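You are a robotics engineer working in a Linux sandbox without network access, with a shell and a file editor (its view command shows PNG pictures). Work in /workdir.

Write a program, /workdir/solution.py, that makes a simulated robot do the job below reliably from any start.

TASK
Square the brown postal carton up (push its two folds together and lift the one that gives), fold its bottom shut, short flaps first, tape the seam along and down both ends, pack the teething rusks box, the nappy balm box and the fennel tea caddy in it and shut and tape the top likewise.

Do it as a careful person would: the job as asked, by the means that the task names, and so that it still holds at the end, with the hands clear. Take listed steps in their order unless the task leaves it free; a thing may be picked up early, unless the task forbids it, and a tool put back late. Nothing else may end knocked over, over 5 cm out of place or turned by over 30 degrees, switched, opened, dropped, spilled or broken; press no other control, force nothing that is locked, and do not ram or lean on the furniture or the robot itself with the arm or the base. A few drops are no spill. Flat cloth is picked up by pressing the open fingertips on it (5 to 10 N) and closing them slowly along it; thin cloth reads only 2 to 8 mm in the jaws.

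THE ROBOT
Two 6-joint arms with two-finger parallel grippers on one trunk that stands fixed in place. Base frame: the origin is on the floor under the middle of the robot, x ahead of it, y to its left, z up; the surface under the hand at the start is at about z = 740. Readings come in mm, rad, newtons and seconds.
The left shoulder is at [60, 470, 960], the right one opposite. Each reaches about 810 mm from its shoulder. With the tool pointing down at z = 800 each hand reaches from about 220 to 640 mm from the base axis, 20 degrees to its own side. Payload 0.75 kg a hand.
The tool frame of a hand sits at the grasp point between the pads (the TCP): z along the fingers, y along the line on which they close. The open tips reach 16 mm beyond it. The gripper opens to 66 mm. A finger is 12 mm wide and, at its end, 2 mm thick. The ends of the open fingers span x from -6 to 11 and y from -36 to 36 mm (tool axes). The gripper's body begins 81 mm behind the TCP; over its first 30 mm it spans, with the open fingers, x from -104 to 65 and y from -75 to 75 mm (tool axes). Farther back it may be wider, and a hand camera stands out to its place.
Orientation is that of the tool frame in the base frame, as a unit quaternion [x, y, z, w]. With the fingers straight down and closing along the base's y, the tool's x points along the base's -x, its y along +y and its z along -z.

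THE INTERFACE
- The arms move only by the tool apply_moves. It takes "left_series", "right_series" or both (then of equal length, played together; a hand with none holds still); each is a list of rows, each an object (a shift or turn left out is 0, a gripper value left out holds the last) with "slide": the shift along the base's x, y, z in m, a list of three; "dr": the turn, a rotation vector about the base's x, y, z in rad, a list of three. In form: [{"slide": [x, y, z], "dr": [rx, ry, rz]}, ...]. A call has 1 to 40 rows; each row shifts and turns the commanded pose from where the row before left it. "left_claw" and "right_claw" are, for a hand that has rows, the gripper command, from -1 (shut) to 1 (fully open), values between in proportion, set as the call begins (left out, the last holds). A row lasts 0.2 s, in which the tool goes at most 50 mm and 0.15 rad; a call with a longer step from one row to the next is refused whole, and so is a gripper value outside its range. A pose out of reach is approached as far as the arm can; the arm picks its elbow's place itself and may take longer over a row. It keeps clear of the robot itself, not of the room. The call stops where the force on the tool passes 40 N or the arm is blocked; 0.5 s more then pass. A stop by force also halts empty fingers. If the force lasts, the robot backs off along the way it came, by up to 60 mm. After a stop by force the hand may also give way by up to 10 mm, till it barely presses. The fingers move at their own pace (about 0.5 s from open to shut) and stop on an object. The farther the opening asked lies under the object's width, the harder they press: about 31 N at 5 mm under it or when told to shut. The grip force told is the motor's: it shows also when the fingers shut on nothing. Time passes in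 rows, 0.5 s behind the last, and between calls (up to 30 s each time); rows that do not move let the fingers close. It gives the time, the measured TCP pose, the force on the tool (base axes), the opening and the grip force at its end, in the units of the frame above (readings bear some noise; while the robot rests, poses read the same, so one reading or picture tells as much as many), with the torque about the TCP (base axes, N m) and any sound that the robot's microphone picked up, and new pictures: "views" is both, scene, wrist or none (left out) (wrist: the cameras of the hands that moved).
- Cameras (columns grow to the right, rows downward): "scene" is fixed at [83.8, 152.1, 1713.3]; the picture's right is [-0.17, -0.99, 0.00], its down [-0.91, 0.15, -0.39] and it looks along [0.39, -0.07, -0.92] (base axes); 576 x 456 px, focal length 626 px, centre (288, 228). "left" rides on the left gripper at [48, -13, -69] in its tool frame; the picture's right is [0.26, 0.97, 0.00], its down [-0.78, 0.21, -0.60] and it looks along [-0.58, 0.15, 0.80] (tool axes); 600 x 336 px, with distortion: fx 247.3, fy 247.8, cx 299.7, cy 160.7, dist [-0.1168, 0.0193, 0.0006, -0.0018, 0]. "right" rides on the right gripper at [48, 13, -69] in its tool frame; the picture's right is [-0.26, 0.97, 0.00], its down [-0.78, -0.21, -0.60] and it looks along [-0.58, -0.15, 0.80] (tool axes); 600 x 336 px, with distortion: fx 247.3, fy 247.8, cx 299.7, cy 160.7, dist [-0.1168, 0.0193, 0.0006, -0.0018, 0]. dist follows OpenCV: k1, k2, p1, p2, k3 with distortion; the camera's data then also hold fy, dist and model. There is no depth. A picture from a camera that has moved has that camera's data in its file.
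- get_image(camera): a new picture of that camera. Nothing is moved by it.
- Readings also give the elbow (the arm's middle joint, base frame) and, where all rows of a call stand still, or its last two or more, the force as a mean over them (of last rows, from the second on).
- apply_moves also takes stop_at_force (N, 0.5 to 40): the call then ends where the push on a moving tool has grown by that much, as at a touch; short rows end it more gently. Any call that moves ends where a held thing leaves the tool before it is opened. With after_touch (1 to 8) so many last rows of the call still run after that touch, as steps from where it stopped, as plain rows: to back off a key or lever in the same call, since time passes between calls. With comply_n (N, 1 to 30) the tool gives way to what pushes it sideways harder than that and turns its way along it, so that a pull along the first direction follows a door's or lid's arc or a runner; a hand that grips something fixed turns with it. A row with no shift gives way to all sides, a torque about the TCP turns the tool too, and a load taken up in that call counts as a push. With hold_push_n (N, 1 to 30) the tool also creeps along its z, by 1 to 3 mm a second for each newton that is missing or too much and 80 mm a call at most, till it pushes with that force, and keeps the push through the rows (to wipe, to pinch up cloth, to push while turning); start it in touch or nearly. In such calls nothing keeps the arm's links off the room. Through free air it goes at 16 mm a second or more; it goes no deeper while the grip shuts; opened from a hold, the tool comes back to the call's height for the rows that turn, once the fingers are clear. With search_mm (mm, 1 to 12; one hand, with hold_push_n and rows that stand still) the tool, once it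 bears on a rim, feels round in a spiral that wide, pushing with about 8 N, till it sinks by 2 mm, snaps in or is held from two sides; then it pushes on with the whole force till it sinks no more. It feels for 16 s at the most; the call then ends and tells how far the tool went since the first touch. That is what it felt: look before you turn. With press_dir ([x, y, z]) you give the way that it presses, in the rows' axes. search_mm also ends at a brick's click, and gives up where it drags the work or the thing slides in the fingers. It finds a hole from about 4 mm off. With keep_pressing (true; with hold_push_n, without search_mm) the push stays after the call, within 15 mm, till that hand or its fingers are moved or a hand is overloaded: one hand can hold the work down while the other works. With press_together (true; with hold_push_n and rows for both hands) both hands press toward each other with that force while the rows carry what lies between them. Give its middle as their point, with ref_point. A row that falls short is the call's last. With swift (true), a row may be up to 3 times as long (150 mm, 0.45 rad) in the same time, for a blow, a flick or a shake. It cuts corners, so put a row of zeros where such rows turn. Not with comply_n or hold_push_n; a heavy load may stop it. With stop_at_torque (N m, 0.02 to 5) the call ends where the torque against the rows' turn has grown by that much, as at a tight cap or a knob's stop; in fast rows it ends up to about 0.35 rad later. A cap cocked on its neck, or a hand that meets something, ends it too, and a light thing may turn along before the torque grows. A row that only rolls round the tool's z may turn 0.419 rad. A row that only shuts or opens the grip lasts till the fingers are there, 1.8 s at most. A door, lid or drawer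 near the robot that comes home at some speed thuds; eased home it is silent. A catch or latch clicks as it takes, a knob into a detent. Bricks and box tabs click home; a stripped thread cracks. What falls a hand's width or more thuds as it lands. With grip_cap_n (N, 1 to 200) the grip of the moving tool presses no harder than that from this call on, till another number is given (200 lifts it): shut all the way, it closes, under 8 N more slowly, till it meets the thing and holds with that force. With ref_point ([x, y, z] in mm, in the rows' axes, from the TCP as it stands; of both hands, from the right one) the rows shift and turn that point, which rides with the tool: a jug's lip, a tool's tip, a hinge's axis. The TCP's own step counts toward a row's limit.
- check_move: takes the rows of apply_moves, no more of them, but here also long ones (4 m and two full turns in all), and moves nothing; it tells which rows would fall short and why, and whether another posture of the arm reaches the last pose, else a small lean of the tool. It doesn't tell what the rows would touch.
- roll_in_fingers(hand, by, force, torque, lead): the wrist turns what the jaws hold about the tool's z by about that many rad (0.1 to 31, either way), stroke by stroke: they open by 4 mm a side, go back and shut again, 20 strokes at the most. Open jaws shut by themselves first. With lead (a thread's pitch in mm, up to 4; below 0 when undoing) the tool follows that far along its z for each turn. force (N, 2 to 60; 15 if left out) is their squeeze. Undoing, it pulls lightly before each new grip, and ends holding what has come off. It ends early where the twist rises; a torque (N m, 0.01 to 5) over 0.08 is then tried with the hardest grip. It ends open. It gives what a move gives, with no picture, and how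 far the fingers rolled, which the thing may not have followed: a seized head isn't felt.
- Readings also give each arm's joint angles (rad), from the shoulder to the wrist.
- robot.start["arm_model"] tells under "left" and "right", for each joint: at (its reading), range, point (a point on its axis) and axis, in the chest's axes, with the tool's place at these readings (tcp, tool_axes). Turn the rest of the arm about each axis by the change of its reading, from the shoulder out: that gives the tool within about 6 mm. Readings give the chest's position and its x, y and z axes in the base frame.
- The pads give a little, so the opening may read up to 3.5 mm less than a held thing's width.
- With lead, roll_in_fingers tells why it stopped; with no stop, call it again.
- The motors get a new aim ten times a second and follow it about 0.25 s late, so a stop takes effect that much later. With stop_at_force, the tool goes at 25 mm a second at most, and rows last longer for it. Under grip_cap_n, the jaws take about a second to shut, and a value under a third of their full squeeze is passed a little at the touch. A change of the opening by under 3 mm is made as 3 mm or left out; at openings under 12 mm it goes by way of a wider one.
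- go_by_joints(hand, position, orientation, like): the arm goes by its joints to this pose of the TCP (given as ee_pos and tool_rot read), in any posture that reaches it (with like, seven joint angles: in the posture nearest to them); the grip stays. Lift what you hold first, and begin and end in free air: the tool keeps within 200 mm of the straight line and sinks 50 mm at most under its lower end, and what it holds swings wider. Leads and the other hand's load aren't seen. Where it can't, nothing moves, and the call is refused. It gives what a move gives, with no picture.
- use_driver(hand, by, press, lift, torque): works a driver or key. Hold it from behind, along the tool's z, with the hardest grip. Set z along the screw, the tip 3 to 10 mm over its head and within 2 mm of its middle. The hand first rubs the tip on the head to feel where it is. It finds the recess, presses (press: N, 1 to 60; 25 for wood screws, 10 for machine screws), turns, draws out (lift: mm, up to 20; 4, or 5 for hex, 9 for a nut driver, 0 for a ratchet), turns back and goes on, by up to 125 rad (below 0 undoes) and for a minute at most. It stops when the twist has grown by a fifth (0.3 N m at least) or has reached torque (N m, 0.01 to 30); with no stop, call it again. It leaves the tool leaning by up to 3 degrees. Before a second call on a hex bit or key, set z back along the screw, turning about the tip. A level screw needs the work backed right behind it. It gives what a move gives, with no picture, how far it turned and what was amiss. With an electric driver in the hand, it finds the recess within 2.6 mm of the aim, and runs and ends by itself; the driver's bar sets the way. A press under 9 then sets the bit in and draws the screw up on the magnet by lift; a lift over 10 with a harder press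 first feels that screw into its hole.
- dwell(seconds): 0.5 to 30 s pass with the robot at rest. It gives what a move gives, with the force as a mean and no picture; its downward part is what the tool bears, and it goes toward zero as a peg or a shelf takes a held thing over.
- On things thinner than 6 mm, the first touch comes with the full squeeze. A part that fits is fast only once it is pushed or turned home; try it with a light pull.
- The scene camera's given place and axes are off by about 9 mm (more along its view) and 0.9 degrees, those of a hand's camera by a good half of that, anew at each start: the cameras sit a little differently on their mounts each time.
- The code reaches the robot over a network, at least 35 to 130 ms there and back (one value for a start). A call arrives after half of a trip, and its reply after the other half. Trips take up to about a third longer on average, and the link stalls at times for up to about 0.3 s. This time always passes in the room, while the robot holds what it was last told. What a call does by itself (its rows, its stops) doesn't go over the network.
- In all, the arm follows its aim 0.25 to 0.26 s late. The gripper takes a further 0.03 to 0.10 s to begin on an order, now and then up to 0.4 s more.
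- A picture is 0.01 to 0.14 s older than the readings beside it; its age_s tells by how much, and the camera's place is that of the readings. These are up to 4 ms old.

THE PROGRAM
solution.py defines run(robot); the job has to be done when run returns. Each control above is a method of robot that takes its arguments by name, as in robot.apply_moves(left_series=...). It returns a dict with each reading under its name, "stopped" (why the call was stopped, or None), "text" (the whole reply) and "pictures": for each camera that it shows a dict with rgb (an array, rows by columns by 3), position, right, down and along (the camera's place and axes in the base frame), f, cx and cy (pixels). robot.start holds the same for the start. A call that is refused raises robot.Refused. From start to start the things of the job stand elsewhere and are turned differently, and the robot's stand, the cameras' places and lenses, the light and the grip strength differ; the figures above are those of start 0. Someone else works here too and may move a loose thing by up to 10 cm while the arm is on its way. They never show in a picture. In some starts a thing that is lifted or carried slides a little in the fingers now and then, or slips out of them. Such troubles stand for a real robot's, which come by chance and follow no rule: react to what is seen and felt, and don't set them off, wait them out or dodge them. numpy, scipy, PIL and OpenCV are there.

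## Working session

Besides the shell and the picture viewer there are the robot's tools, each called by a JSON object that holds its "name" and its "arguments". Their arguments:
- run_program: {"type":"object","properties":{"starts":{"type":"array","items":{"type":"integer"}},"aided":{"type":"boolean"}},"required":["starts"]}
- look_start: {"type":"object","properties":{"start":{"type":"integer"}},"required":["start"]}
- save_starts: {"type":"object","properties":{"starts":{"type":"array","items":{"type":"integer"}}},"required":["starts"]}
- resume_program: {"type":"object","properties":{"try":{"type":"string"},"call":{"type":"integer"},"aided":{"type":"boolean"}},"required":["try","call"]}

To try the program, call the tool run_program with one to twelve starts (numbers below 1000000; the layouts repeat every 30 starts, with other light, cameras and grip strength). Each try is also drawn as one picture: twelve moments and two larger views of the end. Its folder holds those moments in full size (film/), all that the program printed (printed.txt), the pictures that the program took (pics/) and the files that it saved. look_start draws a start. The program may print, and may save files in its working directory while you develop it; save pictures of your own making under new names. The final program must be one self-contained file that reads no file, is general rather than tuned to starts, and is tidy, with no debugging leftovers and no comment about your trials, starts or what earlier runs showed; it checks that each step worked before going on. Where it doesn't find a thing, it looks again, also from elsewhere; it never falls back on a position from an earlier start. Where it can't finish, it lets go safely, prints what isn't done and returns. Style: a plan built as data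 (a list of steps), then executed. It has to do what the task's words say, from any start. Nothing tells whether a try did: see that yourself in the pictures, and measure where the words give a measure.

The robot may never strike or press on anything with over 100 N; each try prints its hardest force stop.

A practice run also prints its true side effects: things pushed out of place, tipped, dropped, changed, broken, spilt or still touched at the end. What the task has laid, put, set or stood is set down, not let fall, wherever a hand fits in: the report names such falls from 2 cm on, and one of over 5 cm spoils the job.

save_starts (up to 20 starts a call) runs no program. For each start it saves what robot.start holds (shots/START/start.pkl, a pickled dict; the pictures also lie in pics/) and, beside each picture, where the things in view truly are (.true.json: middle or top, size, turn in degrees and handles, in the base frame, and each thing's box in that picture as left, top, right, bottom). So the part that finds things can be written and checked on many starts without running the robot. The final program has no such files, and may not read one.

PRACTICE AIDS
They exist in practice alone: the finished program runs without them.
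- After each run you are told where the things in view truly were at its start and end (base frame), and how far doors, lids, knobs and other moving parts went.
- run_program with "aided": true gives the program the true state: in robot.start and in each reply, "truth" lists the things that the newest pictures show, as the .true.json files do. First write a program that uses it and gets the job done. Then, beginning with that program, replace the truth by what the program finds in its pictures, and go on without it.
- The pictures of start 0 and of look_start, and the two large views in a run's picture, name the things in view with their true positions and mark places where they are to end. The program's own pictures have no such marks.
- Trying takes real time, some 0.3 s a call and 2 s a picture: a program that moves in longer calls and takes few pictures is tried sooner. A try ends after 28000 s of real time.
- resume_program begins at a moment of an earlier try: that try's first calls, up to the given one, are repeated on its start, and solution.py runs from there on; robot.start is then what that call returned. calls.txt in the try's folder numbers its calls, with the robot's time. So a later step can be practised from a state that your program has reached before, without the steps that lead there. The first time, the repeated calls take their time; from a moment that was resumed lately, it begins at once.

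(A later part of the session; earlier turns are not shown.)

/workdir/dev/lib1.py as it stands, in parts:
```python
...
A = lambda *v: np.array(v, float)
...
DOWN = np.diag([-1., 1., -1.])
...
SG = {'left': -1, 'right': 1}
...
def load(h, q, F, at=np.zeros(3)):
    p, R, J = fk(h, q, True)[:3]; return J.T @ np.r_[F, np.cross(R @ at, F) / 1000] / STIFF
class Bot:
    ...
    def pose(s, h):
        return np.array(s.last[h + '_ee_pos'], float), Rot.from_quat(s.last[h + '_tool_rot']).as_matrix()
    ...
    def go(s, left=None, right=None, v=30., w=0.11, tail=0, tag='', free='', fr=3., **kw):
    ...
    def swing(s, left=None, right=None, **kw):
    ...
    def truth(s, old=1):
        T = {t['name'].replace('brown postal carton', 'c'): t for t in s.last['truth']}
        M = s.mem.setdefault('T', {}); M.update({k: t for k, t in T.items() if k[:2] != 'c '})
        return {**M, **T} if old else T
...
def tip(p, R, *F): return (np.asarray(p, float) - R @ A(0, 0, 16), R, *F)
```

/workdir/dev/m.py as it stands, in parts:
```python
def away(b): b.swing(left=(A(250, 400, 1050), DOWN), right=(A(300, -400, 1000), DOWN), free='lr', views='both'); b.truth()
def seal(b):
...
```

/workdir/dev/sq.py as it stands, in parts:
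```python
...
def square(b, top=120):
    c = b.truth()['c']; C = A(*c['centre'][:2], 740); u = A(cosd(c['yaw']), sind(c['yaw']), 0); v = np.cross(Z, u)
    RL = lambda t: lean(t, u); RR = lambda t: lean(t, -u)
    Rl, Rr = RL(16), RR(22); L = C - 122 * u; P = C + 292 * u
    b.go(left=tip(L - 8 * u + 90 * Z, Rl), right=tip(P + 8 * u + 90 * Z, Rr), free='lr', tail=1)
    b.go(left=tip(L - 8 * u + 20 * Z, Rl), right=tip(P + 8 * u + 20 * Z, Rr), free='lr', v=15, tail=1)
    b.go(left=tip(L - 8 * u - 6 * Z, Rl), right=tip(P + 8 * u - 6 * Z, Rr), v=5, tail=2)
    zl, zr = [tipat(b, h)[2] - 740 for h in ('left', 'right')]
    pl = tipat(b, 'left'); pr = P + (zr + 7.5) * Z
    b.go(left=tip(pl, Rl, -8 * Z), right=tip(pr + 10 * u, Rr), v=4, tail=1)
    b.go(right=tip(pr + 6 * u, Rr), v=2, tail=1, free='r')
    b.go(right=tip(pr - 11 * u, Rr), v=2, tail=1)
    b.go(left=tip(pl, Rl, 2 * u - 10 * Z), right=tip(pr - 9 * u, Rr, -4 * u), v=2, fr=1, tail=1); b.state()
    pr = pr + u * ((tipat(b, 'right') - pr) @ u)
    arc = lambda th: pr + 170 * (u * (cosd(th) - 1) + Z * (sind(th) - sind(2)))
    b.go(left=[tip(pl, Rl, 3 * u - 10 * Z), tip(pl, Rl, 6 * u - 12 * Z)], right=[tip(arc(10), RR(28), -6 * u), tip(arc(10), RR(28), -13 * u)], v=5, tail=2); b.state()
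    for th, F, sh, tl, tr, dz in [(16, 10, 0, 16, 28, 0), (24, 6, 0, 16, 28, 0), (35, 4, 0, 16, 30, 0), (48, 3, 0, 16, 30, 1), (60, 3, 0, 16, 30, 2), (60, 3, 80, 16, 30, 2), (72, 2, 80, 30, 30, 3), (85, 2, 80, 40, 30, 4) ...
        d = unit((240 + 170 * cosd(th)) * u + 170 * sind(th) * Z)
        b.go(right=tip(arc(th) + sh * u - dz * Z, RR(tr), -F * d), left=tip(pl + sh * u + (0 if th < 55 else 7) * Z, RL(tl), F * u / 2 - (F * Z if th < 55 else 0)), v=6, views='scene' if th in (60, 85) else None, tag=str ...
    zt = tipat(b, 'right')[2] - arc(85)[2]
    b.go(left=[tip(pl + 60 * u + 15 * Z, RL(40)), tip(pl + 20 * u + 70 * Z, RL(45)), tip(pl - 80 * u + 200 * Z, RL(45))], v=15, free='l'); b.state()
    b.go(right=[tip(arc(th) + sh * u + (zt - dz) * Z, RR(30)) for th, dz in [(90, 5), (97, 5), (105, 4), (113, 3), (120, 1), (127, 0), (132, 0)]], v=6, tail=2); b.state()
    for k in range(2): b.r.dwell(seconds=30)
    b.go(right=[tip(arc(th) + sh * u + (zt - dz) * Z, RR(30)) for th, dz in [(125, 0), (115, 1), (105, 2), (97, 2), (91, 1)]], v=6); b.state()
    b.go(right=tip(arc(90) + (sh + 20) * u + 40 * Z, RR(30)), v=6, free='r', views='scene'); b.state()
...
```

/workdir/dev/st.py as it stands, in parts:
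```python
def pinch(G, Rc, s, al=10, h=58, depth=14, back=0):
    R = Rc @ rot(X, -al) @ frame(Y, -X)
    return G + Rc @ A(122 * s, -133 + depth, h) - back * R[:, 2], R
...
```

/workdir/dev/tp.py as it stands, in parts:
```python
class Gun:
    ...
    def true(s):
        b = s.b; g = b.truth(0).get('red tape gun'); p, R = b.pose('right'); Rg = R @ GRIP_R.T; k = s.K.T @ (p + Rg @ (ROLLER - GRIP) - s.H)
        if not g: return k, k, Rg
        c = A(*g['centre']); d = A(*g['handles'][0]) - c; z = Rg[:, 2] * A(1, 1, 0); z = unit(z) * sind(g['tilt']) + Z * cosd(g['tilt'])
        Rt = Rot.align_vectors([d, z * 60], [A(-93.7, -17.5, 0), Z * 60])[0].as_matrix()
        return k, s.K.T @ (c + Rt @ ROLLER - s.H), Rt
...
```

```bash
cd /workdir/dev; cat fo.py; cat gun.py; cat tp.py; cat fl.py; cat pk.py; cat tc.py
```

```text
HAND = (('left', 1), ('right', -1))
def upright(b, ref=X):
    G, R = b.carton(); n = unit(R[:, 0] * A(1, 1, 0)); n = n * np.sign(n @ ref); return G, np.column_stack([n, np.cross(Z, n), Z])
def site(b, ref=X):
    G, K = upright(b, ref); H = G + 47 * Z
    return lambda p, R, *F: tip(H + K @ p, K @ R, *[K @ f for f in F])
def pair(b, f, W, **kw): return b.go(**{h: [f(s, *w) for w in W] for h, s in HAND}, **kw)
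def spread(b, top=34):
    at = site(b, Y)
    def f(s, a, up=0, F=0):
        Q = rot(X, -s * a); R = Q @ rot(Y, 15 if s > 0 else -52) @ framex(-Z, s * X)
        return at(A(0 if s > 0 else -30, s * 86.75, 3.5) + Q @ A(0, 0, 66) - up * R[:, 2], R, -F * Z)
    pair(b, f, [(0, 110), (0, 55)], left_claw=.2, right_claw=.2, free='lr', tail=1)
    pair(b, f, [(0, 0)], v=10, tail=1, free='lr')
    pair(b, f, [(0, 0)], left_claw=-1, right_claw=-1, tail=3, views='scene'); b.state()
    pair(b, f, [(a, 0, 4) for a in np.linspace(0, top, 5)], v=10, w=.06, tail=2, views='scene'); b.state()
    pair(b, f, [(a, 0, 0) for a in np.linspace(top, .57 * (top - 10), 4)], v=10, w=.06, tail=1); b.state()
    pair(b, f, [(a, 0) for a in [.57 * (top - 10)]], left_claw=.2, right_claw=.2, tail=2); b.state()
    pair(b, f, [(.57 * (top - 10), 60), (0, 120)], v=20, tail=1, free='lr', views='scene'); b.state()
def shorts(b, top=155):
    at = site(b, Y)
    def f(s, a, off=0, F=0):
        t = np.interp(a, [0, 70, 100, 150], [40, 30, 22, 0]); r = np.interp(a, [90, 150], [66, 60]); N = A(s * cosd(a), 0, sind(a))
        return at(A(s * (121.75 - r * sind(a)), 0, r * cosd(a)) + N * (off + 2 + 6 * abs(cosd(a + t))), rot(Y, s * t) @ framex(-Z, -s * X), -F * N)
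    up = lambda s, z: at(A(s * 150, 0, z), rot(Y, s * 30) @ framex(-Z, -s * X))
    pair(b, lambda s: at(A(s * 190, 0, 190), rot(Y, s * 20) @ framex(-Z, Y)), [()], left_claw=.8, right_claw=.8, free='lr')
    pair(b, up, [(150,)], free='lr')
    pair(b, f, [(0, 30), (0, 12)], v=15, free='lr', tail=1)
    for As in ([0, 15, 30], [45, 60, 75], [90, 105, 120], [130, 140], [top]):
        pair(b, f, [(a, 0, min(a / 25, 4)) for a in As], v=6, tail=1, views='scene'); b.state()
    b.r.dwell(seconds=15)
    pair(b, f, [(a,) for a in (140, 125, 110, 95, 80)], v=8, tail=1, views='scene'); b.state()
    pair(b, up, [(150,)], free='lr', views='scene'); b.state()
def yaw(b, E=A(385, -70, 0), psi=11, a=15):
    G, K = upright(b, Y); H = G + 47 * Z; E = A(*E[:2], H[2]); d = psi - np.degrees(np.arctan2(K[1, 0], K[0, 0]))
    def f(s, t, up=0):
        Q = rot(X, -s * a); R = Q @ rot(Y, 3 if s > 0 else -45) @ framex(-Z, -X); M = rot(Z, d * t) @ K
        return tip(H + (E - H) * t + M @ (A(0 if s > 0 else -25, s * 86.75, 3.5) + Q @ A(0, 0, 66) - up * R[:, 2]), M @ R)
    b.go(right=(A(400, -200, 1120), DOWN))
    pair(b, f, [(0, 62)], left_claw=.2, right_claw=.2, free='lr', tail=1)
    pair(b, f, [(0, 0)], v=10, tail=1, free='lr')
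    pair(b, f, [(0, 0)], left_claw=-1, right_claw=-1, tail=3); b.state()
    pair(b, f, [(t,) for t in np.linspace(0, 1, 10)], v=12, w=.08, tail=2); b.state()
    pair(b, f, [(1,)], left_claw=.2, right_claw=.2, tail=2); b.state()
    pair(b, f, [(1, 50)], v=20, tail=1, free='lr', views='scene'); b.state()
def longs(b):
    at = site(b)
    def f(s, a, off=0, F=0):
        t = np.interp(a, [-15, 40, 90], [55, 42, 35]); r = np.interp(a, [40, 90], [68, 56]); N = A(0, s * cosd(a), sind(a))
        return at(A(0, s * (86.75 - r * sind(a)), 3.5 + r * cosd(a)) + N * (off + 2 + 6 * abs(cosd(a + t))), rot(X, -s * t) @ framex(-Z, -s * Y), -F * N)
    up = lambda s, l, z: at(A(0, s * l, z), rot(X, -s * 40) @ framex(-Z, -s * Y))
    pair(b, up, [(170, 130)], left_claw=.8, right_claw=.8, free='lr')
    pair(b, f, [(-15, 35), (-15, 12)], v=15, free='lr', tail=1)
    for As in ([-15, 0, 15, 30], [45, 60, 75], [90]):
        pair(b, f, [(a, 0, np.interp(a, [-15, 30, 90], [0, 3, 8])) for a in As], v=6, tail=1, views='scene'); b.state()
    b.r.dwell(seconds=10)
    pair(b, f, [(a,) for a in (80, 65, 50, 40)], v=8, tail=1); b.state()
    pair(b, up, [(150, 150)], free='lr', views='scene'); b.state()
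def hold(b, n=-75):
    at = site(b); R = rot(Z, -25) @ rot(Y, -38) @ DOWN
    b.go(left=[at(A(n, 120, 150), rot(Z, -25) @ rot(Y, -20) @ DOWN), at(A(n, 0, 80), R)], left_claw=1, free='l', tail=1)
    b.go(left=at(A(n, 0, 55), R), free='l', tail=1, v=10)
    b.go(left=at(A(n, 0, 9), R, -14 * Z), v=5, tail=2, views='scene'); b.state()
ROLLER = A(142.5, -51.5, 0); GRIP = A(-44, -17.5, 2); GRIP_R = rot(Y, -12) @ DOWN
def gunR(nose, pitch): return rot(np.cross(Z, nose), pitch) @ np.column_stack([nose, Z, np.cross(nose, Z)])
def gunat(p, Rg, *F): return (p + Rg @ (GRIP - ROLLER), Rg @ GRIP_R, *F)
def slerp(R0, R1, t): return RV(rv(R1 @ R0.T) * t) @ R0
def raise_path(p, Rg):
    R1 = gunR(Rg[:, 0], 70); W = []
    for t in np.linspace(0, 1, 13):
        R = slerp(Rg, R1, t); c = R[2, 2]
        W.append(gunat(A(p[0], p[1], 740 + 29 * c + 12 * np.sqrt(1 - c * c) + max(0, 0.6 - c) * 150) - Rg[:, 0] * 110 * t, R))
    return W
def pick_gun(b, g):
    Rg = rot(Z, g['yaw']); p = A(*g['centre']) + Rg @ ROLLER
    b.go(right=gunat(p + 130 * Z, Rg), right_claw=.6, free='r', tail=1)
    b.go(right=gunat(p + 45 * Z, Rg), free='r', v=20, tail=1)
    b.go(right=gunat(p, Rg), v=10, tail=1)
    b.go(right=gunat(p, Rg), right_claw=-1, tail=4)
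    W = raise_path(p, Rg)
    for k in (1, 5, 9): b.go(right=W[k:k + 4], v=12, w=.06, tail=1); gunerr(b)
    return p, Rg
def gunerr(b):
    g = b.truth(0).get('red tape gun'); p, R = b.pose('right'); Rg = R @ GRIP_R.T
    if g: log('   gun', Rg.T @ (A(*g['centre']) - p) + GRIP, 'h', Rg.T @ (A(*g['handles'][0]) - p) + GRIP - A(-93.7, -17.5, 0), g['yaw'], g['tilt'], g['foot_top_z'], 'w', b.last['right_grip_width'], [(k, t['centre']) for k, t in b.truth().items() if 'tape' in k and 'gun' not in k])
class Gun:
    def __init__(s, b):
        s.b = b; G, s.K = upright(b); s.H = G + 52.25 * Z; s.m = b.mem.setdefault('gun', dict(l=0., r=np.zeros(3), n=0.))
        b.carry['right'] = 3.5 * Z; b.com['right'] = GRIP_R.T @ (A(20, 0, 0) - GRIP); b.pt['right'] = GRIP_R.T @ (ROLLER - GRIP)
    def at(s, n, z, p, F=(0, 0), l=0):
        return gunat(s.H + s.K @ A(n + s.m['n'], l + s.m['l'], z), RV(s.m['r']) @ gunR(s.K[:, 0], p), s.K @ A(F[0], 0, F[1]))
    def true(s):
        b = s.b; g = b.truth(0).get('red tape gun'); p, R = b.pose('right'); Rg = R @ GRIP_R.T; k = s.K.T @ (p + Rg @ (ROLLER - GRIP) - s.H)
        if not g: return k, k, Rg
        c = A(*g['centre']); d = A(*g['handles'][0]) - c; z = Rg[:, 2] * A(1, 1, 0); z = unit(z) * sind(g['tilt']) + Z * cosd(g['tilt'])
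        Rt = Rot.align_vectors([d, z * 60], [A(-93.7, -17.5, 0), Z * 60])[0].as_matrix()
        return k, s.K.T @ (c + Rt @ ROLLER - s.H), Rt
    def go(s, *W, gain=.7, **kw):
        b = s.b; kw.setdefault('v', 4); kw.setdefault('tail', 2); b.quiet = 1; b.go(right=[s.at(*w) for w in W], views='scene', **kw); b.quiet = 0
        if b.last['stopped']: raise RuntimeError('stop')
        if len(W[-1]) < 4 or W[-1][3][1] == 0: b.nudge('right', Z, .5)
        k, t, Rt = s.true(); w = W[-1]; e = np.cross(Rt[:, 2], -s.K[:, 1])
        s.m['l'] -= gain * (t[1] - (w[4] if len(w) > 4 else 0)); s.m['r'] = s.m['r'] + gain * e
        Rg = b.pose('right')[1] @ GRIP_R.T; pit = lambda R: np.degrees(np.arctan2(-R[2, 0], R[:, 0] @ s.K[:, 0]))
        log(b.n, w, 'kin', k, '%.0f' % pit(Rg), 'true', t, '%.0f' % pit(Rt), 'ax', np.degrees(s.K.T @ e)[::2], 'F', A(*b.last['right_force']).round().astype(int), 'T', b.last['right_ft_torque'][1])
def hold2(b, n=25, l=10, F=18):
    at = site(b); R = rot(X, -40) @ framex(-Z, -Y)
    b.go(left=[at(A(n, 150, 120), R), at(A(n, l + 20, 45), R)], left_claw=1, free='l', tail=1)
    b.go(left=at(A(n, l, 25), R), v=8, free='l', tail=1)
    b.go(left=[at(A(n, l, 9), R), at(A(n, l, 9), R, -F * Z)], v=4, tail=2, views='scene'); b.state()
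def unhold(b, n=-70):
    at = site(b); R = rot(Z, -25) @ rot(Y, -38) @ DOWN
    b.go(left=at(A(n, 0, 9), R), v=5)
    b.go(left=[at(A(n - 15, 5, 40), R), at(A(n - 30, 150, 110), R)], v=20, free='l', views='scene'); b.state()
def tape(b):
    g = Gun(b); W = (-5, 0); T = (-2, -8)
    g.go((165, 50, 56, (0, 0), -120), v=25); g.go((165, 40, 56), v=20); g.go((165, 15, 56), v=8); g.go((165, -40, 56), v=8)
    g.go((150, -40, 58), (132, -40, 60, W)); g.go((130, -40, 77, W)); g.go((130, -27, 77, W)); g.go((130, -14, 75, W)); g.go((130, -4, 62, W), (130, 10, 58, W))
    g.go((115, 12, 56, (-2, -2)), (110, 12, 55, T))
    for n, p in ((75, 55), (50, 55), (25, 55)): g.go((n, 12, p, T))
    unhold(b)
    for n, p in ((-5, 52), (-35, 48), (-60, 45)): g.go((n, 12, p, T))
    hold2(b)
    for n, p in ((-85, 38), (-110, 32), (-128, 28)): g.go((n, 12, p, (-2, -6)))
    g.go((-140, 14, 28, (0, -3)), (-148, 12, 26)); g.go((-145, 0, 26)); g.go((-130, 0, 26), (-125, 0, 26, (5, 0)))
    for z in (-11, -22): g.go((-125, z, 26, (5, 0)))
    g.go((-145, -20, 30), (-155, 0, 38)); g.go((-165, 55, 45), v=8); g.go((-100, 80, 60, (0, 0), -200), v=20, gain=0); b.state()
def unhold2(b):
    at = site(b); R = rot(X, -40) @ framex(-Z, -Y)
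    b.go(left=at(A(25, 10, 9), R), v=5); b.go(left=[at(A(25, 15, 40), R), at(A(25, 170, 120), R)], v=20, free='l')
def inspect(b):
    G, K = upright(b); H = G + 30 * Z
    R = K @ framex(rot(Z, 60) @ X, rot(Z, -30) @ X)
    b.swing(right=(H + K @ A(175, -170, 90), R)); b.go(right=(H + K @ A(175, -70, 10), R), views='wrist', tail=1)
    b.go(right=(H + K @ A(175, -170, 90), R)); b.swing(right=(A(400, -400, 1000), DOWN))
    b.swing(left=look('left', H + K @ A(-215, 60, 170), H + K @ A(-122, 0, 0), X), views='both', tail=1)
def put_gun(b, g):
    Rg = rot(Z, g['yaw']); p = A(*g['centre']) + Rg @ ROLLER; W = raise_path(p, Rg)[::-1]
    b.go(right=[(W[0][0] + 60 * Z, W[0][1]), W[0]], v=20)
    b.carry['right'] = 2 * Z
    b.go(right=W[1:], v=10, w=.06, tail=2); gunerr(b); b.carry['right'] = 0 * Z; b.pt['right'] = 0 * Z
    b.go(right=gunat(p, Rg), right_claw=.6, tail=3); gunerr(b)
    b.go(right=gunat(p + 130 * Z, Rg), v=20, free='r', tail=1, views='scene'); log(b.truth().get('red tape gun'))
def clampat(s, C, K, phi, half, F=0, t=0):
    return tip(C + K @ A(0, s * half, 0), K @ rot(Y, phi) @ rot(X, -s * (90 - t)) @ framex(-Z, s * Y), -s * F * K[:, 1])
def tipover(b, E=A(410, -20, 0)):
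    G, K = upright(b); C = G - 25 * K[:, 0]; y0 = np.degrees(np.arctan2(K[1, 0], K[0, 0])); K1 = np.eye(3); E = A(*E[:2], 740 + 123.5 + 25)
    b.swing(**{h: clampat(s, C + 170 * Z, K, 0, 170, 0, 40) for h, s in HAND})
    pair(b, clampat, [(C + 20 * Z, K, 0, 115, 0, 15), (C, K, 0, 105)], left_claw=.9, right_claw=.9, free='lr', tail=1)
    pair(b, clampat, [(C, K, 0, 88.5), (C, K, 0, 88.5, 10)], v=5, fr=1.5, tail=1, views='scene'); b.state()
    P = lambda t: (A(*(C + (E - C) * t)[:2], 740 + 148.5 * sind(90 * t) + 136.5 * cosd(90 * t) + 15), rot(Z, y0 * (1 - t)), 90 * t, 88.5, 10)
    for t0 in (0, .5): pair(b, clampat, [P(t) for t in t0 + np.linspace(0, .5, 6)], v=10, w=.07, tail=1, views='scene'); b.state()
    pair(b, clampat, [(E - 3 * Z, K1, 90, 88.5, 10)], v=4, tail=1); b.state()
    pair(b, clampat, [(E, K1, 90, 88.5, 0), (E, K1, 90, 110)], v=5, fr=1.5)
    pair(b, clampat, [(E + 60 * Z, K1, 90, 140)], free='lr', views='scene'); b.state()
def upend(b, E=A(372, 45, 0), top=52):
    G, R = b.carton(); v = -unit(R[:, 1] * A(1, 1, 0)); K = np.column_stack([v, np.cross(Z, v), Z]); y0 = np.degrees(np.arctan2(v[1], v[0]))
    def f(s, P, M, back=0, a=0, out=0):
        Q = rot(X, -s * a); R = Q @ DOWN
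        return tip(P + M @ (A(45, s * (86.75 + out), 50.5) + Q @ A(0, 0, 60 + back)), M @ R)
    M0 = K @ rot(Y, -90)
    b.swing(**{h: (A(300, s * 260 - 20, 1000), rot(Y, -45) @ DOWN) for h, s in HAND}, left_claw=.3, right_claw=.3, free='lr')
    pair(b, f, [(G + 30 * Z, M0, 70, 0, 60), (G + 10 * Z, M0, 60)], free='lr', tail=1)
    pair(b, f, [(G, M0, 45)], free='lr', tail=1, v=10)
    pair(b, f, [(G, M0, 0)], v=8, tail=1, views='both'); b.state()
    pair(b, f, [(G, M0, 0)], left_claw=-1, right_claw=-1, tail=4); b.state()
    P = lambda t: (A(*(G + (E - G) * t)[:2], 740 + 52.25 * sind(90 * t) + 123.5 * cosd(90 * t) + 20), rot(Z, y0 * (1 - t)) @ rot(Y, 90 * t - 90))
    for t0 in (0, .5): pair(b, f, [P(t) for t in t0 + np.linspace(0, .5, 6)], v=12, w=.06, tail=1, views='scene'); b.state()
    P, M = P(1); P = P - 25 * Z
    pair(b, f, [(P, M)], v=4, tail=1); b.state()
    pair(b, f, [(P, M, 0, a) for a in np.linspace(0, top, 7)], v=10, w=.06, tail=4, views='scene'); b.state(); a = .57 * (top - 10)
    pair(b, f, [(P, M, 0, a) for a in np.linspace(top, a, 4)], v=10, w=.06, tail=1); b.state()
    pair(b, f, [(P, M, 0, a)], left_claw=.2, right_claw=.2, tail=2)
    pair(b, f, [(P, M, 60, a), (P, M, 110, a, 40)], v=20, tail=1, free='lr', views='scene'); b.state()
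GOODS = [('teething rusks box', 70, 46, 22, 12, 0, 0, [(-20, -13), (-44, -13)]), ('nappy balm box', 34, 40, 16, 12, 90, 15, [(45, -12), (-17, -12)]), ('fennel tea caddy', 72, 53, 22, -10, 0, 0, [(-12, 45), (-12, 45)])]
def pack(b, name, H, W, deep, lean, turn, off, path):
    t = b.truth()[name]; G, K = upright(b); G[2] = 747; log(name, t['centre'], t['yaw'], t['size'])
    M0 = rot(Z, t['yaw'] % 180 - 90 if 'caddy' not in name else 0); B = A(*t['centre'][:2], 744); M1 = K @ rot(Z, turn)
    R = rot(X, -lean) @ framex(-Z, Y); at = lambda p, M: tip(p + M @ A(0, off, H - deep), M @ R); op = min(1, (W + 18) / 33 - 1)
    b.swing(left=at(B + 130 * Z, M0), left_claw=op, free='l', tail=1, views='wrist')
    b.go(left=at(B + 45 * Z, M0), v=20, free='l', tail=1)
    b.go(left=at(B, M0), v=8, tail=1)
    b.go(left=at(B, M0), left_claw=-1, grip_cap_n=15, tail=7); log('w', b.last['left_grip_width'], b.last['left_grasp_force'])
    P = [G + K @ A(n, l, 0) for n, l in path]
    b.go(left=[at(B + 30 * Z, M0)], v=8)
    b.go(left=[at(A(*B[:2], 900), M0), at(A(P[0][0], P[0][1] + 200, 945), slerp(M0, M1, .6)), at(P[0] + 198 * Z, M1)], v=25, free='l', tail=1, views='both'); where(b, name)
    b.go(left=at(P[0] + 50 * Z, M1), v=15, free='l', tail=1); where(b, name)
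    b.go(left=[at(P[0] + 8 * Z, M1), at(P[1] + 6 * Z, M1)], v=6, tail=1, views='scene'); where(b, name)
    b.go(left=at(P[1] - 2 * Z, M1), v=3, tail=1); where(b, name)
    b.go(left=at(P[1] - 2 * Z, M1), left_claw=(W + 12) / 33 - 1, tail=3)
    b.go(left=[at(P[1] + 30 * Z, M1), at(A(*P[0][:2], 747) * .4 + P[1] * .6 + 70 * Z, M1), at(P[1] + 160 * Z, M1)], v=15, free='l', tail=1)
    b.go(left=at(A(P[1][0], P[1][1] + 200, 930), M1), free='l', views='scene'); b.state()
    for g in GOODS: where(b, g[0])
def where(b, name):
    t = b.truth(0).get(name)
    if t and b.carton(): G, K = upright(b); G[2] = 747; log('      ', name[:6], K.T @ (A(*t['centre']) - G), t['yaw'], t.get('tilt'))
def shift(b, E=A(385, -70, 0), psi=13, a=22):
    G, K = upright(b); H = G + 47 * Z; E = A(*E[:2], H[2]); d = psi - np.degrees(np.arctan2(K[1, 0], K[0, 0]))
    def f(s, t, up=0):
        Q = rot(X, -s * a); R = Q @ DOWN; M = rot(Z, d * t) @ K
        return tip(H + (E - H) * t + M @ (A(0, s * 86.75, 3.5) + Q @ A(0, 0, 66) - up * R[:, 2]), M @ R)
    b.swing(**{h: f(s, 0, 90) for h, s in HAND}, left_claw=.2, right_claw=.2, free='lr')
    pair(b, f, [(0, 50)], free='lr', tail=1)
    pair(b, f, [(0, 0)], v=10, tail=1, free='lr')
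    pair(b, f, [(0, 0)], left_claw=-1, right_claw=-1, grip_cap_n=200, tail=3); b.state()
    pair(b, f, [(t,) for t in np.linspace(0, 1, 5)], v=10, w=.08, tail=2); b.state()
    pair(b, f, [(1,)], left_claw=.2, right_claw=.2, tail=2); b.state()
    pair(b, f, [(1, 70)], v=20, tail=1, free='lr', views='scene'); b.state()
def nearf(a, off=0, F=0):
    t = np.interp(a, [0, 60, 90], [30, 20, 10]); r = np.interp(a, [0, 90], [66, 55]); N = A(-cosd(a), 0, sind(a))
    return A(-(121.75 - r * sind(a)), 35, r * cosd(a)) + N * (off + 4), rot(Y, -t) @ rot(Z, -15) @ framex(-Z, -Y), -F * N
def shortf(s, a, off=0, F=0):
    t = np.interp(a, [0, 70, 100, 150], [25, 15, 10, -5] if s > 0 else [40, 30, 25, 25]); k = np.interp(a, [0, 30, 60], [30, 15, 0]) * (s > 0)
    r = np.interp(a, [90, 150], [66, 60]); N = A(s * cosd(a), 0, sind(a))
    return A(s * (121.75 - r * sind(a)), 0, r * cosd(a)) + N * (off + 2 + 6 * abs(cosd(a + t))), rot(X, k) @ rot(Y, s * t) @ framex(-Z, -s * X), -F * N
def longf(s, a, off=0, F=0, n=0):
    t = np.interp(a, [-25, 40, 90], [58, 42, 35]); r = np.interp(a, [40, 90], [68, 56]); N = A(0, s * cosd(a), sind(a))
    return A(n, s * (86.75 - r * sind(a)), 3.5 + r * cosd(a)) + N * (off + 2 + 6 * abs(cosd(a + t))), rot(X, -s * t) @ framex(-Z, -s * Y), -F * N
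def topshorts(b):
    at = site(b); up = lambda w, z: at(A(*w[0][:2], z), w[1]); f = lambda s, *w: at(*shortf(-s, *w))
    b.swing(left=up(shortf(-1, 0, 30), 140), right=up(shortf(1, 0, 30), 140), left_claw=.5, right_claw=.5, free='lr')
    pair(b, f, [(0, 30), (0, 12)], v=15, free='lr', tail=1)
    for As in ([0, 15, 30], [45, 60, 75], [92]):
        pair(b, f, [(a, 0, min(a / 25, 4)) for a in As], v=6, tail=1, views='scene'); b.state()
    for As in ([105, 120], [130, 140], [155]):
        b.go(right=[f(-1, a, 0, 4) for a in As], v=6, tail=1, views='scene'); b.state()
    b.r.dwell(seconds=15)
    b.go(right=[f(-1, a) for a in (140, 125, 110, 95, 80)], left=[f(1, a) for a in (85, 75, 65, 55, 45)], v=8, tail=1); b.state()
    b.go(right=up(shortf(1, 50), 130), left=up(shortf(-1, 30), 130), free='lr', views='scene'); b.state()
def toplongs(b):
    at = site(b); up = lambda s, n, l, z: at(A(n, s * l, z), rot(X, -s * 40) @ framex(-Z, -s * Y))
    b.swing(left=at(*nearf(50, 75)), right=up(-1, 20, 180, 130), left_claw=-1, right_claw=.8, free='lr')
    b.go(left=[at(*nearf(50, 15)), at(*nearf(60, 0, 2)), at(*nearf(75, 0, 3)), at(*nearf(92, 0, 4))], v=8, tail=2); b.state()
    b.go(right=[at(*longf(-1, -23, o, 0, 20)) for o in (35, 12)], v=15, free='r', tail=1)
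    for As in ([-23, -10, 0, 15, 30], [45, 60, 75], [90]):
        b.go(right=[at(*longf(-1, a, 0, np.interp(a, [-23, 30, 90], [0, 3, 9]), 20)) for a in As], v=6, tail=1, views='scene'); b.state()
    b.go(left=[at(*nearf(90, 10)), at(nearf(90, 115)[0], nearf(40)[1])], v=15, free='l'); b.state()
    b.go(left=up(1, 0, 180, 130), left_claw=.8, free='l')
    b.go(left=[at(*longf(1, -23, o)) for o in (35, 12)], v=15, free='l', tail=1)
    for As in ([-23, -10, 0, 15, 30], [45, 60, 75], [90]):
        b.go(left=[at(*longf(1, a, 0, np.interp(a, [-23, 30, 90], [0, 3, 9]))) for a in As], v=6, tail=1, views='scene'); b.state()
def letgo(b):
    at = site(b); up = lambda s, n, l, z: at(A(n, s * l, z), rot(X, -s * 40) @ framex(-Z, -s * Y)); b.r.dwell(seconds=10)
    pair(b, lambda s, a: at(*longf(s, a, 0, 0, 20 * (s < 0))), [(a,) for a in (80, 65, 50, 40)], v=8, tail=1); b.state()
    pair(b, up, [(0, 150, 150)], free='lr', views='scene'); b.state()
```

```bash
cd /workdir/dev; cat geo.py dry.py R L S build.sh sheet.py; ls ../runs | tail -8; cat ../runs/064_start10/log.txt | head -30; ls ../shots/3 ../shots/3/pics; cat ../shots/3/pics/*scene*.true.json | head -c 5000
```

```text
# offline clearance model (dev only)
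def _box(x, y, d, n=6):
    g = np.array(np.meshgrid(*[np.linspace(a, b, max(2, int(abs(b - a) / n) + 1)) for a, b in (x, y, d)], indexing='ij')).reshape(3, -1).T
    m = np.any([np.isclose(g[:, i], v) for i, r in enumerate((x, y, d)) for v in r], 0); g = g[m]; g[:, 2] = 16 - g[:, 2]; return g
def handpts(h, w):
    f = np.vstack([_box((-6 - 24 * min(1, d / 68), 6 + 24 * min(1, d / 68)), (w / 2, w / 2 + 3 + 25 * min(1, d / 68)), (d, d + .1)) for d in range(0, 95, 5)]); f = np.r_[f, f * A(1, -1, 1)]
    return dict(tip=f[f[:, 2] > -5], fin=f[f[:, 2] <= -5], rail=_box((-35, 22), (-76, 76), (95, 125)), body=_box((-35, 25), (-35, 35), (125, 230), 10), cube=_box((45, 68), (13 * SG[h] - 12, 13 * SG[h] + 12), (88, 112)), d405=_box((-104, -35), (-21, 21), (105, 165)))
def panels(H, K, an):
    """H: centre at the short hinge level; an: near, far, left, right flap angles."""
    P = {}
    for nm, o, half, ax, a, dz in (('near', -X, 121.75, 82, an[0], 0), ('far', X, 121.75, 82, an[1], 0), ('left', Y, 86.75, 120, an[2], 3.5), ('right', -Y, 86.75, 120, an[3], 3.5)):
        e = np.cross(Z, o); d = Z * cosd(a) - o * sind(a); c = o * half + dz * Z
        P[nm + 'F'] = (H + K @ (c + 43 * d), K @ np.column_stack([e, d, np.cross(e, d)]), A(ax, 43, 1.75))
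        P[nm + 'W'] = (H + K @ (c - 92 * Z), K @ np.column_stack([e, Z, o]), A(ax + 3, 92, 1.75))
    P['slab'] = (A(-100, 0, 783), np.eye(3), A(260, 600, 50)); P['table'] = (A(600, 0, 690), np.eye(3), A(400, 900, 50))
    return P
def clear(h, p, R, w, P, lim=15):
    out = []
    for k, pts in handpts(h, w).items():
        W = p + pts @ R.T
        for nm, (c, B, s) in P.items():
            d = np.linalg.norm(np.maximum(np.abs((W - c) @ B) - s, 0), axis=1).min()
            if d < lim and not (k == 'tip' and nm[-1] == 'F'): out.append('%s-%s:%d' % (k, nm, d))
    return ' '.join(out)
def armpts(h, p, R, w):
    q = ik(h, p, R); W = np.vstack([p + v[::3] @ R.T for v in handpts(h, w).values()])
    if q is not None:
        E, Wr = fk(h, q, True)[3:]; a = unit(E - Wr); B = frame(a, np.cross(a, Z + .01 * X))
        W = np.r_[W, [Wr + t * a + 32 * B @ A(np.cos(k), np.sin(k), 0) for t in range(-20, 300, 20) for k in range(6)]]
    return W
def apart(l, r, wl=0, wr=0):
    from scipy.spatial import cKDTree
    return cKDTree(armpts('left', *l[:2], wl)).query(armpts('right', *r[:2], wr))[0].min()
def info(h, p, R, near=None):
    D = np.linalg.norm(p - R @ A(0, 0, 199.7) - A(60, -470 * SG[h], 960)); q = ik(h, p, R, near)
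    return 'D%d q%s' % (D, None if q is None else np.degrees(q[3:]).round().astype(int))
# dry.py RUN CALL : run solution.py against a perfect follower from that call's saved state
import sys,os,pickle,glob,runpy,numpy as np
from scipy.spatial.transform import Rotation as Rot
def states(run):
    d=glob.glob('/workdir/runs/%s*'%run)[0]; S=[]
    with open(d+'/states.pkl','rb') as f:
        while True:
            try: S.append(pickle.load(f))
            except EOFError: break
    return d,S
if __name__=='__main__':
    d,S=states(sys.argv[1]); t={int(l.split()[0]):float(l.split()[1]) for l in open(d+'/calls.txt')}; t[0]=0
    st=min(S,key=lambda s:abs(s['time_s']-t[int(sys.argv[2])])); st.setdefault('stopped',None); st['text']=''; st.pop('bot',None); st.pop('heard',None)
    os.makedirs('/tmp/dry',exist_ok=True); os.chdir('/tmp/dry'); [os.remove(f) for f in glob.glob('*')]
    M=runpy.run_path('/workdir/solution.py'); low={}
    class R:
        start=st
        def dwell(s,**k): return st
        get_image=dwell
        def dry(s,b,T,cm):
            for h in T:
                q=b.q(h)
                for p,Rr,F in cm[h]: q=M['ik'](h,p,Rr,q)
                st[h+'_ee_pos']=list(p); st[h+'_tool_rot']=Rot.from_matrix(Rr).as_quat(); st[h+'_joint angles']=list(np.insert(q,2,0))
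            st['stopped']=None; b.last=st
    try: M['run'](R())
    finally: os.system("grep -v carton log.txt | %s | sed 's/ e \\[.*\\] w/ w/' | cut -c1-200"%('cat' if len(sys.argv)>3 else "grep '!!'"))
#!/usr/bin/env python3
# R RUN CALL [v]: build solution.py with the Bot state of that moment, then dry-run it
import sys,os
sys.path.insert(0,'/workdir/dev'); import dry
d,S=dry.states(sys.argv[1]); t={int(l.split()[0]):float(l.split()[1]) for l in open(d+'/calls.txt')}; t[0]=0
st=min([s for s in S if s['time_s']<=t[int(sys.argv[2])]+.15][::-1],key=lambda s:abs(s['time_s']-t[int(sys.argv[2])]))
os.chdir('/workdir/dev'); src=''.join(open(f).read() for f in open('FILES').read().split())
if 'bot' in st: src+='\nSTATE = %r\n'%st['bot']
open('/workdir/solution.py','w').write(src)
os.system('python3 dry.py %s 2>&1 | grep -v roller | tail -40'%' '.join(sys.argv[1:]))
cat $(ls -d /workdir/runs/* | tail -${2:-1} | head -1)/log.txt | tail -n +${1:-1}
#!/bin/bash
# sheet of the last N pictures of a camera in the latest run: S cam N cols scale [crop]
cd /workdir; P=$(ls -d runs/* | tail -1)/pics; python3 dev/sheet.py a ${3:-4} ${4:-0.9} $(ls $P/*$1.png | tail -$2 | sed "s/\$/${5:+@$5}/")
#!/bin/bash
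cd /workdir/dev; cat "$@" > ../solution.py; python3 -m py_compile ../solution.py
import sys,cv2,numpy as np
# usage: sheet.py out cols scale files...
out,cols,sc=sys.argv[1],int(sys.argv[2]),float(sys.argv[3])
ims=[]
for f in sys.argv[4:]:
    crop=None
    if '@' in f: f,c=f.split('@'); crop=[int(v) for v in c.split(',')]
    im=cv2.imread(f)
    if crop: im=im[crop[1]:crop[3],crop[0]:crop[2]]
    im=cv2.resize(im,None,fx=sc,fy=sc,interpolation=cv2.INTER_CUBIC if sc>1 else cv2.INTER_AREA)
    cv2.putText(im,f.split('/')[-1][:-4],(3,12),0,0.45,(0,255,255),1); ims.append(im)
H=max(i.shape[0] for i in ims);W=max(i.shape[1] for i in ims)
rows=(len(ims)+cols-1)//cols
S=np.zeros((H*rows,W*cols,3),np.uint8)
for k,i in enumerate(ims): S[k//cols*H:k//cols*H+i.shape[0],k%cols*W:k%cols*W+i.shape[1]]=i
cv2.imwrite('/workdir/pics/'+out+'.png',S)
058_start5
059_start5
060_start5
061_start5
062_start5
063_start5
064_start10
064_start3
===== 0 away 0.0
1 l [250 399 1050] e [0.4 -0.9 -0.5] 0.2 F [6 -2 5]
1 r [302 -400 997] e [2.1 0.5 -2.7] 0.5 F [7 3 2]
===== 1 square 4.0
2 l [383 162 844] e [-0.3 1.2 -1.8] 0.2 F [-7 6 2]
2 r [496 -266 844] e [-0.7 -1. -0.7] 0.3 F [-10 -4 2]
3 l [382 161 777] e [-1.5 0.4 1.4] 0.3 F [1 -2 4]
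3 r [496 -257 784] e [-0.7 7.2 9. ] 0.9 F [-3 1 14]
STOP stopped in row 7 (left hand): the force on the tool passed its limit at 48 N (the readings are from after the stop); the commanded pose is now the measured one
4 l [382 163 766] e [-1.3 2.1 16.8] 1.1 F [-2 2 4]
4 r [500 -244 772] e [2.8 20.2 23.1] 1.5 F [2 2 -1]
5 l [381 162 766] e [-0.5 -0.4 0.1] 0.4 F [5 -4 6]
5 r [503 -268 789] e [5. -1.1 9.2] 1.2 F [12 4 -7]
6 r [502 -265 789] e [4.9 -2.3 9.6] 1.0 F [10 3 -5]
7 r [494 -246 787] e [2.1 0.2 7.9] 1.0 F [-7 -3 2]
8 l [381 162 766] e [-0.8 -0.6 0.2] 0.7 F [2 1 6]
8 r [490 -234 789] e [-3. 13.9 9.9] 1.3 F [-4 -1 0]
carton [441 -52 747] yaw -74.8 up +w [-0.4 -0. ] th 2
9 l [381 162 766] e [-0.5 -0.7 0.3] 0.4 F [-4 9 11]
9 r [469 -188 815] e [-19.6 45.1 12.9] 4.3 F [6 3 -5]
carton [441 -52 747] yaw -74.8 up +w [-0.4 -0. ] th 2
10 16 l [378 156 767] e [-3.5 -6.5 0.8] 1.1 F [-5 4 1]
10 16 r [472 -197 826] e [-15.6 32.5 6.5] 3.2 F [1 1 -6]
carton [441 -52 747] yaw -74.8 up +w [-0.4 -0. ] th 2
11 24 l [382 157 768] e [0.1 -6.1 2.3] 1.1 F [-2 2 -2]
11 24 r [476 -202 846] e [-9.2 19. 3.7] 1.8 F [2 0 -6]
carton [441 -52 747] yaw -74.8 up +w [-0.4 -0. ] th 2
12 35 l [382 158 769] e [0.4 -5. 2.7] 1.1 F [-2 2 -5]
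12 35 r [476 -195 872] e [-5.6 11. 1.7] 0.9 F [1 1 -7]
carton [441 -52 747] yaw -74.8 up +w [-0.4 -0. ] th 2
../shots/3:
pics
start.pkl

../shots/3/pics:
000_left.json
000_left.png
000_left.true.json
000_right.json
000_right.png
000_right.true.json
000_scene.json
000_scene.png
000_scene.true.json
{"time_s": 0.0, "things": [{"name": "brown postal carton", "centre": [441.0, 16.0, 742.0], "size": [240.0, 101.0, 4.0], "yaw": -91.0, "tilt": 0, "foot_top_z": [740.0, 743.0]}, {"name": "teething rusks box", "centre": [494.0, 307.0, 779.0], "size": [105.0, 46.0, 70.0], "yaw": -87.0, "tilt": 0, "foot_top_z": [744.0, 814.0], "box": [110, 207, 171, 239]}, {"name": "brown postal carton inside", "top": [397.0, 17.0, 828.0], "size": [228.0, 158.0], "yaw": -91.0}, {"name": "nappy balm box", "centre": [319.0, 299.0, 761.0], "size": [110.0, 40.0, 34.0], "yaw": -83.0, "tilt": 0, "foot_top_z": [744.0, 778.0], "box": [119, 295, 178, 324]}, {"name": "fennel tea caddy", "centre": [407.0, 303.0, 780.0], "size": [53.0, 53.0, 72.0], "yaw": -87.0, "tilt": 0, "foot_top_z": [744.0, 816.0], "box": [125, 251, 161, 279]}, {"name": "brown postal carton front bottom flap", "centre": [348.0, 18.0, 742.0], "handles": [[313.0, 57.0, 742.0]], "moves": "turns", "axis": [0.01, 1.0, 0.0], "pivot": [391.0, 17.0, 742.0], "now": 0.0, "shut_open": [90.0, 0.0], "box": [230, 299, 311, 310]}, {"name": "brown postal carton left bottom flap", "centre": [352.0, 53.0, 749.0], "handles": [[317.0, 26.0, 750.0]], "moves": "turns", "axis": [-0.01, -1.0, 0.03], "pivot": [395.0, 52.0, 749.0], "now": 0.0, "shut_open": [90.0, 0.0], "box": [229, 265, 308, 308]}, {"name": "brown postal carton back bottom flap", "centre": [345.0, -152.0, 752.0], "handles": [[310.0, -191.0, 752.0]], "moves": "turns", "axis": [-0.01, -1.0, 0.0], "pivot":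 [389.0, -153.0, 752.0], "now": 0.0, "shut_open": [90.0, 0.0], "box": [311, 260, 423, 307]}, {"name": "brown postal carton left wall", "centre": [442.0, 52.0, 749.0], "moves": "turns", "axis": [-1.0, 0.01, 0.0], "pivot": [441.0, -33.0, 750.0], "now": 2.0, "shut_open": [90.0, 0.0], "box": [226, 219, 307, 268]}, {"name": "brown postal carton back wall", "centre": [439.0, -153.0, 752.0], "moves": "turns", "axis": [-1.0, 0.01, 0.0], "pivot": [438.0, -273.0, 750.0], "now": 178.0, "shut_open": [90.0, 0.0], "box": [305, 213, 422, 262]}, {"name": "brown postal carton front top flap", "centre": [535.0, 15.0, 742.0], "handles": [[570.0, 15.0, 742.0]], "moves": "turns", "axis": [-0.01, -1.0, 0.0], "pivot": [492.0, 16.0, 742.0], "now": 0.0, "shut_open": [90.0, 0.0], "box": [227, 180, 306, 219]}, {"name": "brown postal carton left top flap", "centre": [532.0, 50.0, 749.0], "handles": [[567.0, 50.0, 749.0]], "moves": "turns", "axis": [0.01, 1.0, -0.03], "pivot": [489.0, 51.0, 749.0], "now": 0.0, "shut_open": [90.0, 0.0], "box": [226, 181, 304, 224]}, {"name": "brown postal carton back top flap", "centre": [533.0, -155.0, 752.0], "handles": [[568.0, -155.0, 752.0]], "moves": "turns", "axis": [0.01, 1.0, 0.0], "pivot": [490.0, -154.0, 752.0], "now": 0.0, "shut_open": [90.0, 0.0], "box": [305, 174, 416, 216]}, {"name": "cream goods tray", "centre": [409.0, 303.0, 747.0], "size": [160.0, 270.0, 14.0], "yaw": -87.0, "tilt": 0, "foot_top_z": [740.0, 754.0], "box": [107, 200, 191, 334]}, {"name": "red tape gun", "centre": [460.0, -416.0, 769.0], "size": [307.0, 125.0, 58.0], "yaw": 31.0, "tilt": 0, "foot_top_z": [740.0, 798.0], "handles": [[388.0, -479.0, 769.0]], "box": [444, 145, 545, 280]}]}
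```

```bash
cd /workdir/dev; python3 - <<'E'
import re
s=open('sq.py').read()
s=s.replace("b.go(left=tip(L - 8 * u + 90 * Z, Rl), right=tip(P + 8 * u + 90 * Z, Rr), free='lr', tail=1)","b.go(left=tip(L - 8 * u + 90 * Z, Rl), right=tip(P + 8 * u + 90 * Z, Rr), free='lr', tail=1, left_claw=-1, right_claw=-1)")
s=s.replace("""    b.go(left=tip(L - 8 * u - 6 * Z, Rl), right=tip(P + 8 * u - 6 * Z, Rr), v=5, tail=2)
""","""    z = {h: 4 for h in SG}; T = dict(left=(L - 8 * u, Rl), right=(P + 8 * u, Rr))
    for k in range(6):
        todo = [h for h in SG if k == 0 or b.pose(h)[0][2] - b.cmd[h][0][2] < 3]
        if not todo: break
        for h in todo: z[h] -= 4
        b.go(**{h: tip(T[h][0] + z[h] * Z, T[h][1]) for h in todo}, v=4, tail=1)
""")
open('sq.py','w').write(s)
s=open('m.py').read()
s=s.replace("def away(b): b.swing(left=(A(250, 400, 1050), DOWN), right=(A(300, -400, 1000), DOWN), free='lr', views='both'); b.truth()","def away(b): b.truth(); b.swing(left=(A(250, 400, 1050), DOWN), right=(A(300, -400, 1000), DOWN), free='lr', views='scene'); b.truth()")
open('m.py','w').write(s)
s=open('st.py').read()
i=s.index('def pinch'); open('st.py','w').write(s[i:])
E
./build.sh $(cat FILES); cd ..; python3 - <<'E'
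import json,glob
for n in range(20):
    T={}
    for c in ('left','right','scene'):
        for t in json.load(open(f'shots/{n}/pics/000_{c}.true.json'))['things']: T[t['name']]=t
    g=lambda k:(T[k]['centre'][:2],T[k]['yaw']) if k in T else None
    print(n,*[g(k) for k in ('brown postal carton','red tape gun','cream goods tray')], sorted(set(k for k in T if 'carton' not in k)-{'red tape gun','cream goods tray','teething rusks box','nappy balm box','fennel tea caddy'}))
E
```

```text
0 ([447.0, 34.0], -96.0) ([412.0, -336.0], 5.0) ([407.0, 312.0], -80.0) []
1 ([381.0, 5.0], -86.0) None ([437.0, 335.0], -68.0) []
2 ([388.0, 53.0], -91.0) ([427.0, -332.0], 17.0) ([418.0, 273.0], -88.0) []
3 ([441.0, 16.0], -91.0) ([460.0, -416.0], 31.0) ([409.0, 303.0], -87.0) []
4 ([378.0, 7.0], -82.0) None ([485.0, 314.0], -104.0) []
5 ([446.0, 0.0], -89.0) None ([471.0, 317.0], -95.0) []
6 ([406.0, -2.0], -76.0) None ([470.0, 279.0], -92.0) []
7 ([397.0, 63.0], -88.0) None ([406.0, 319.0], -88.0) []
8 ([434.0, 19.0], -74.0) ([405.0, -388.0], 32.0) ([467.0, 284.0], -96.0) []
9 ([406.0, 2.0], -69.0) None ([490.0, 275.0], -96.0) []
10 ([418.0, 31.0], -75.0) ([455.0, -378.0], -7.0) ([388.0, 302.0], -91.0) []
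11 ([450.0, 15.0], -108.0) None ([428.0, 292.0], -95.0) []
12 ([459.0, 12.0], -97.0) None ([417.0, 308.0], -68.0) []
13 ([353.0, 1.0], -85.0) ([358.0, -369.0], 15.0) ([426.0, 263.0], -99.0) []
14 ([383.0, 43.0], -88.0) ([448.0, -372.0], 13.0) ([428.0, 337.0], -89.0) []
15 ([384.0, 46.0], -107.0) ([403.0, -384.0], 1.0) ([422.0, 287.0], -93.0) []
16 ([427.0, 43.0], -76.0) None ([432.0, 299.0], -96.0) []
17 ([399.0, 21.0], -79.0) None ([378.0, 306.0], -74.0) []
18 ([456.0, 5.0], -94.0) None ([478.0, 273.0], -87.0) []
19 ([368.0, 42.0], -70.0) ([507.0, -360.0], -16.0) ([405.0, 292.0], -82.0) []
```

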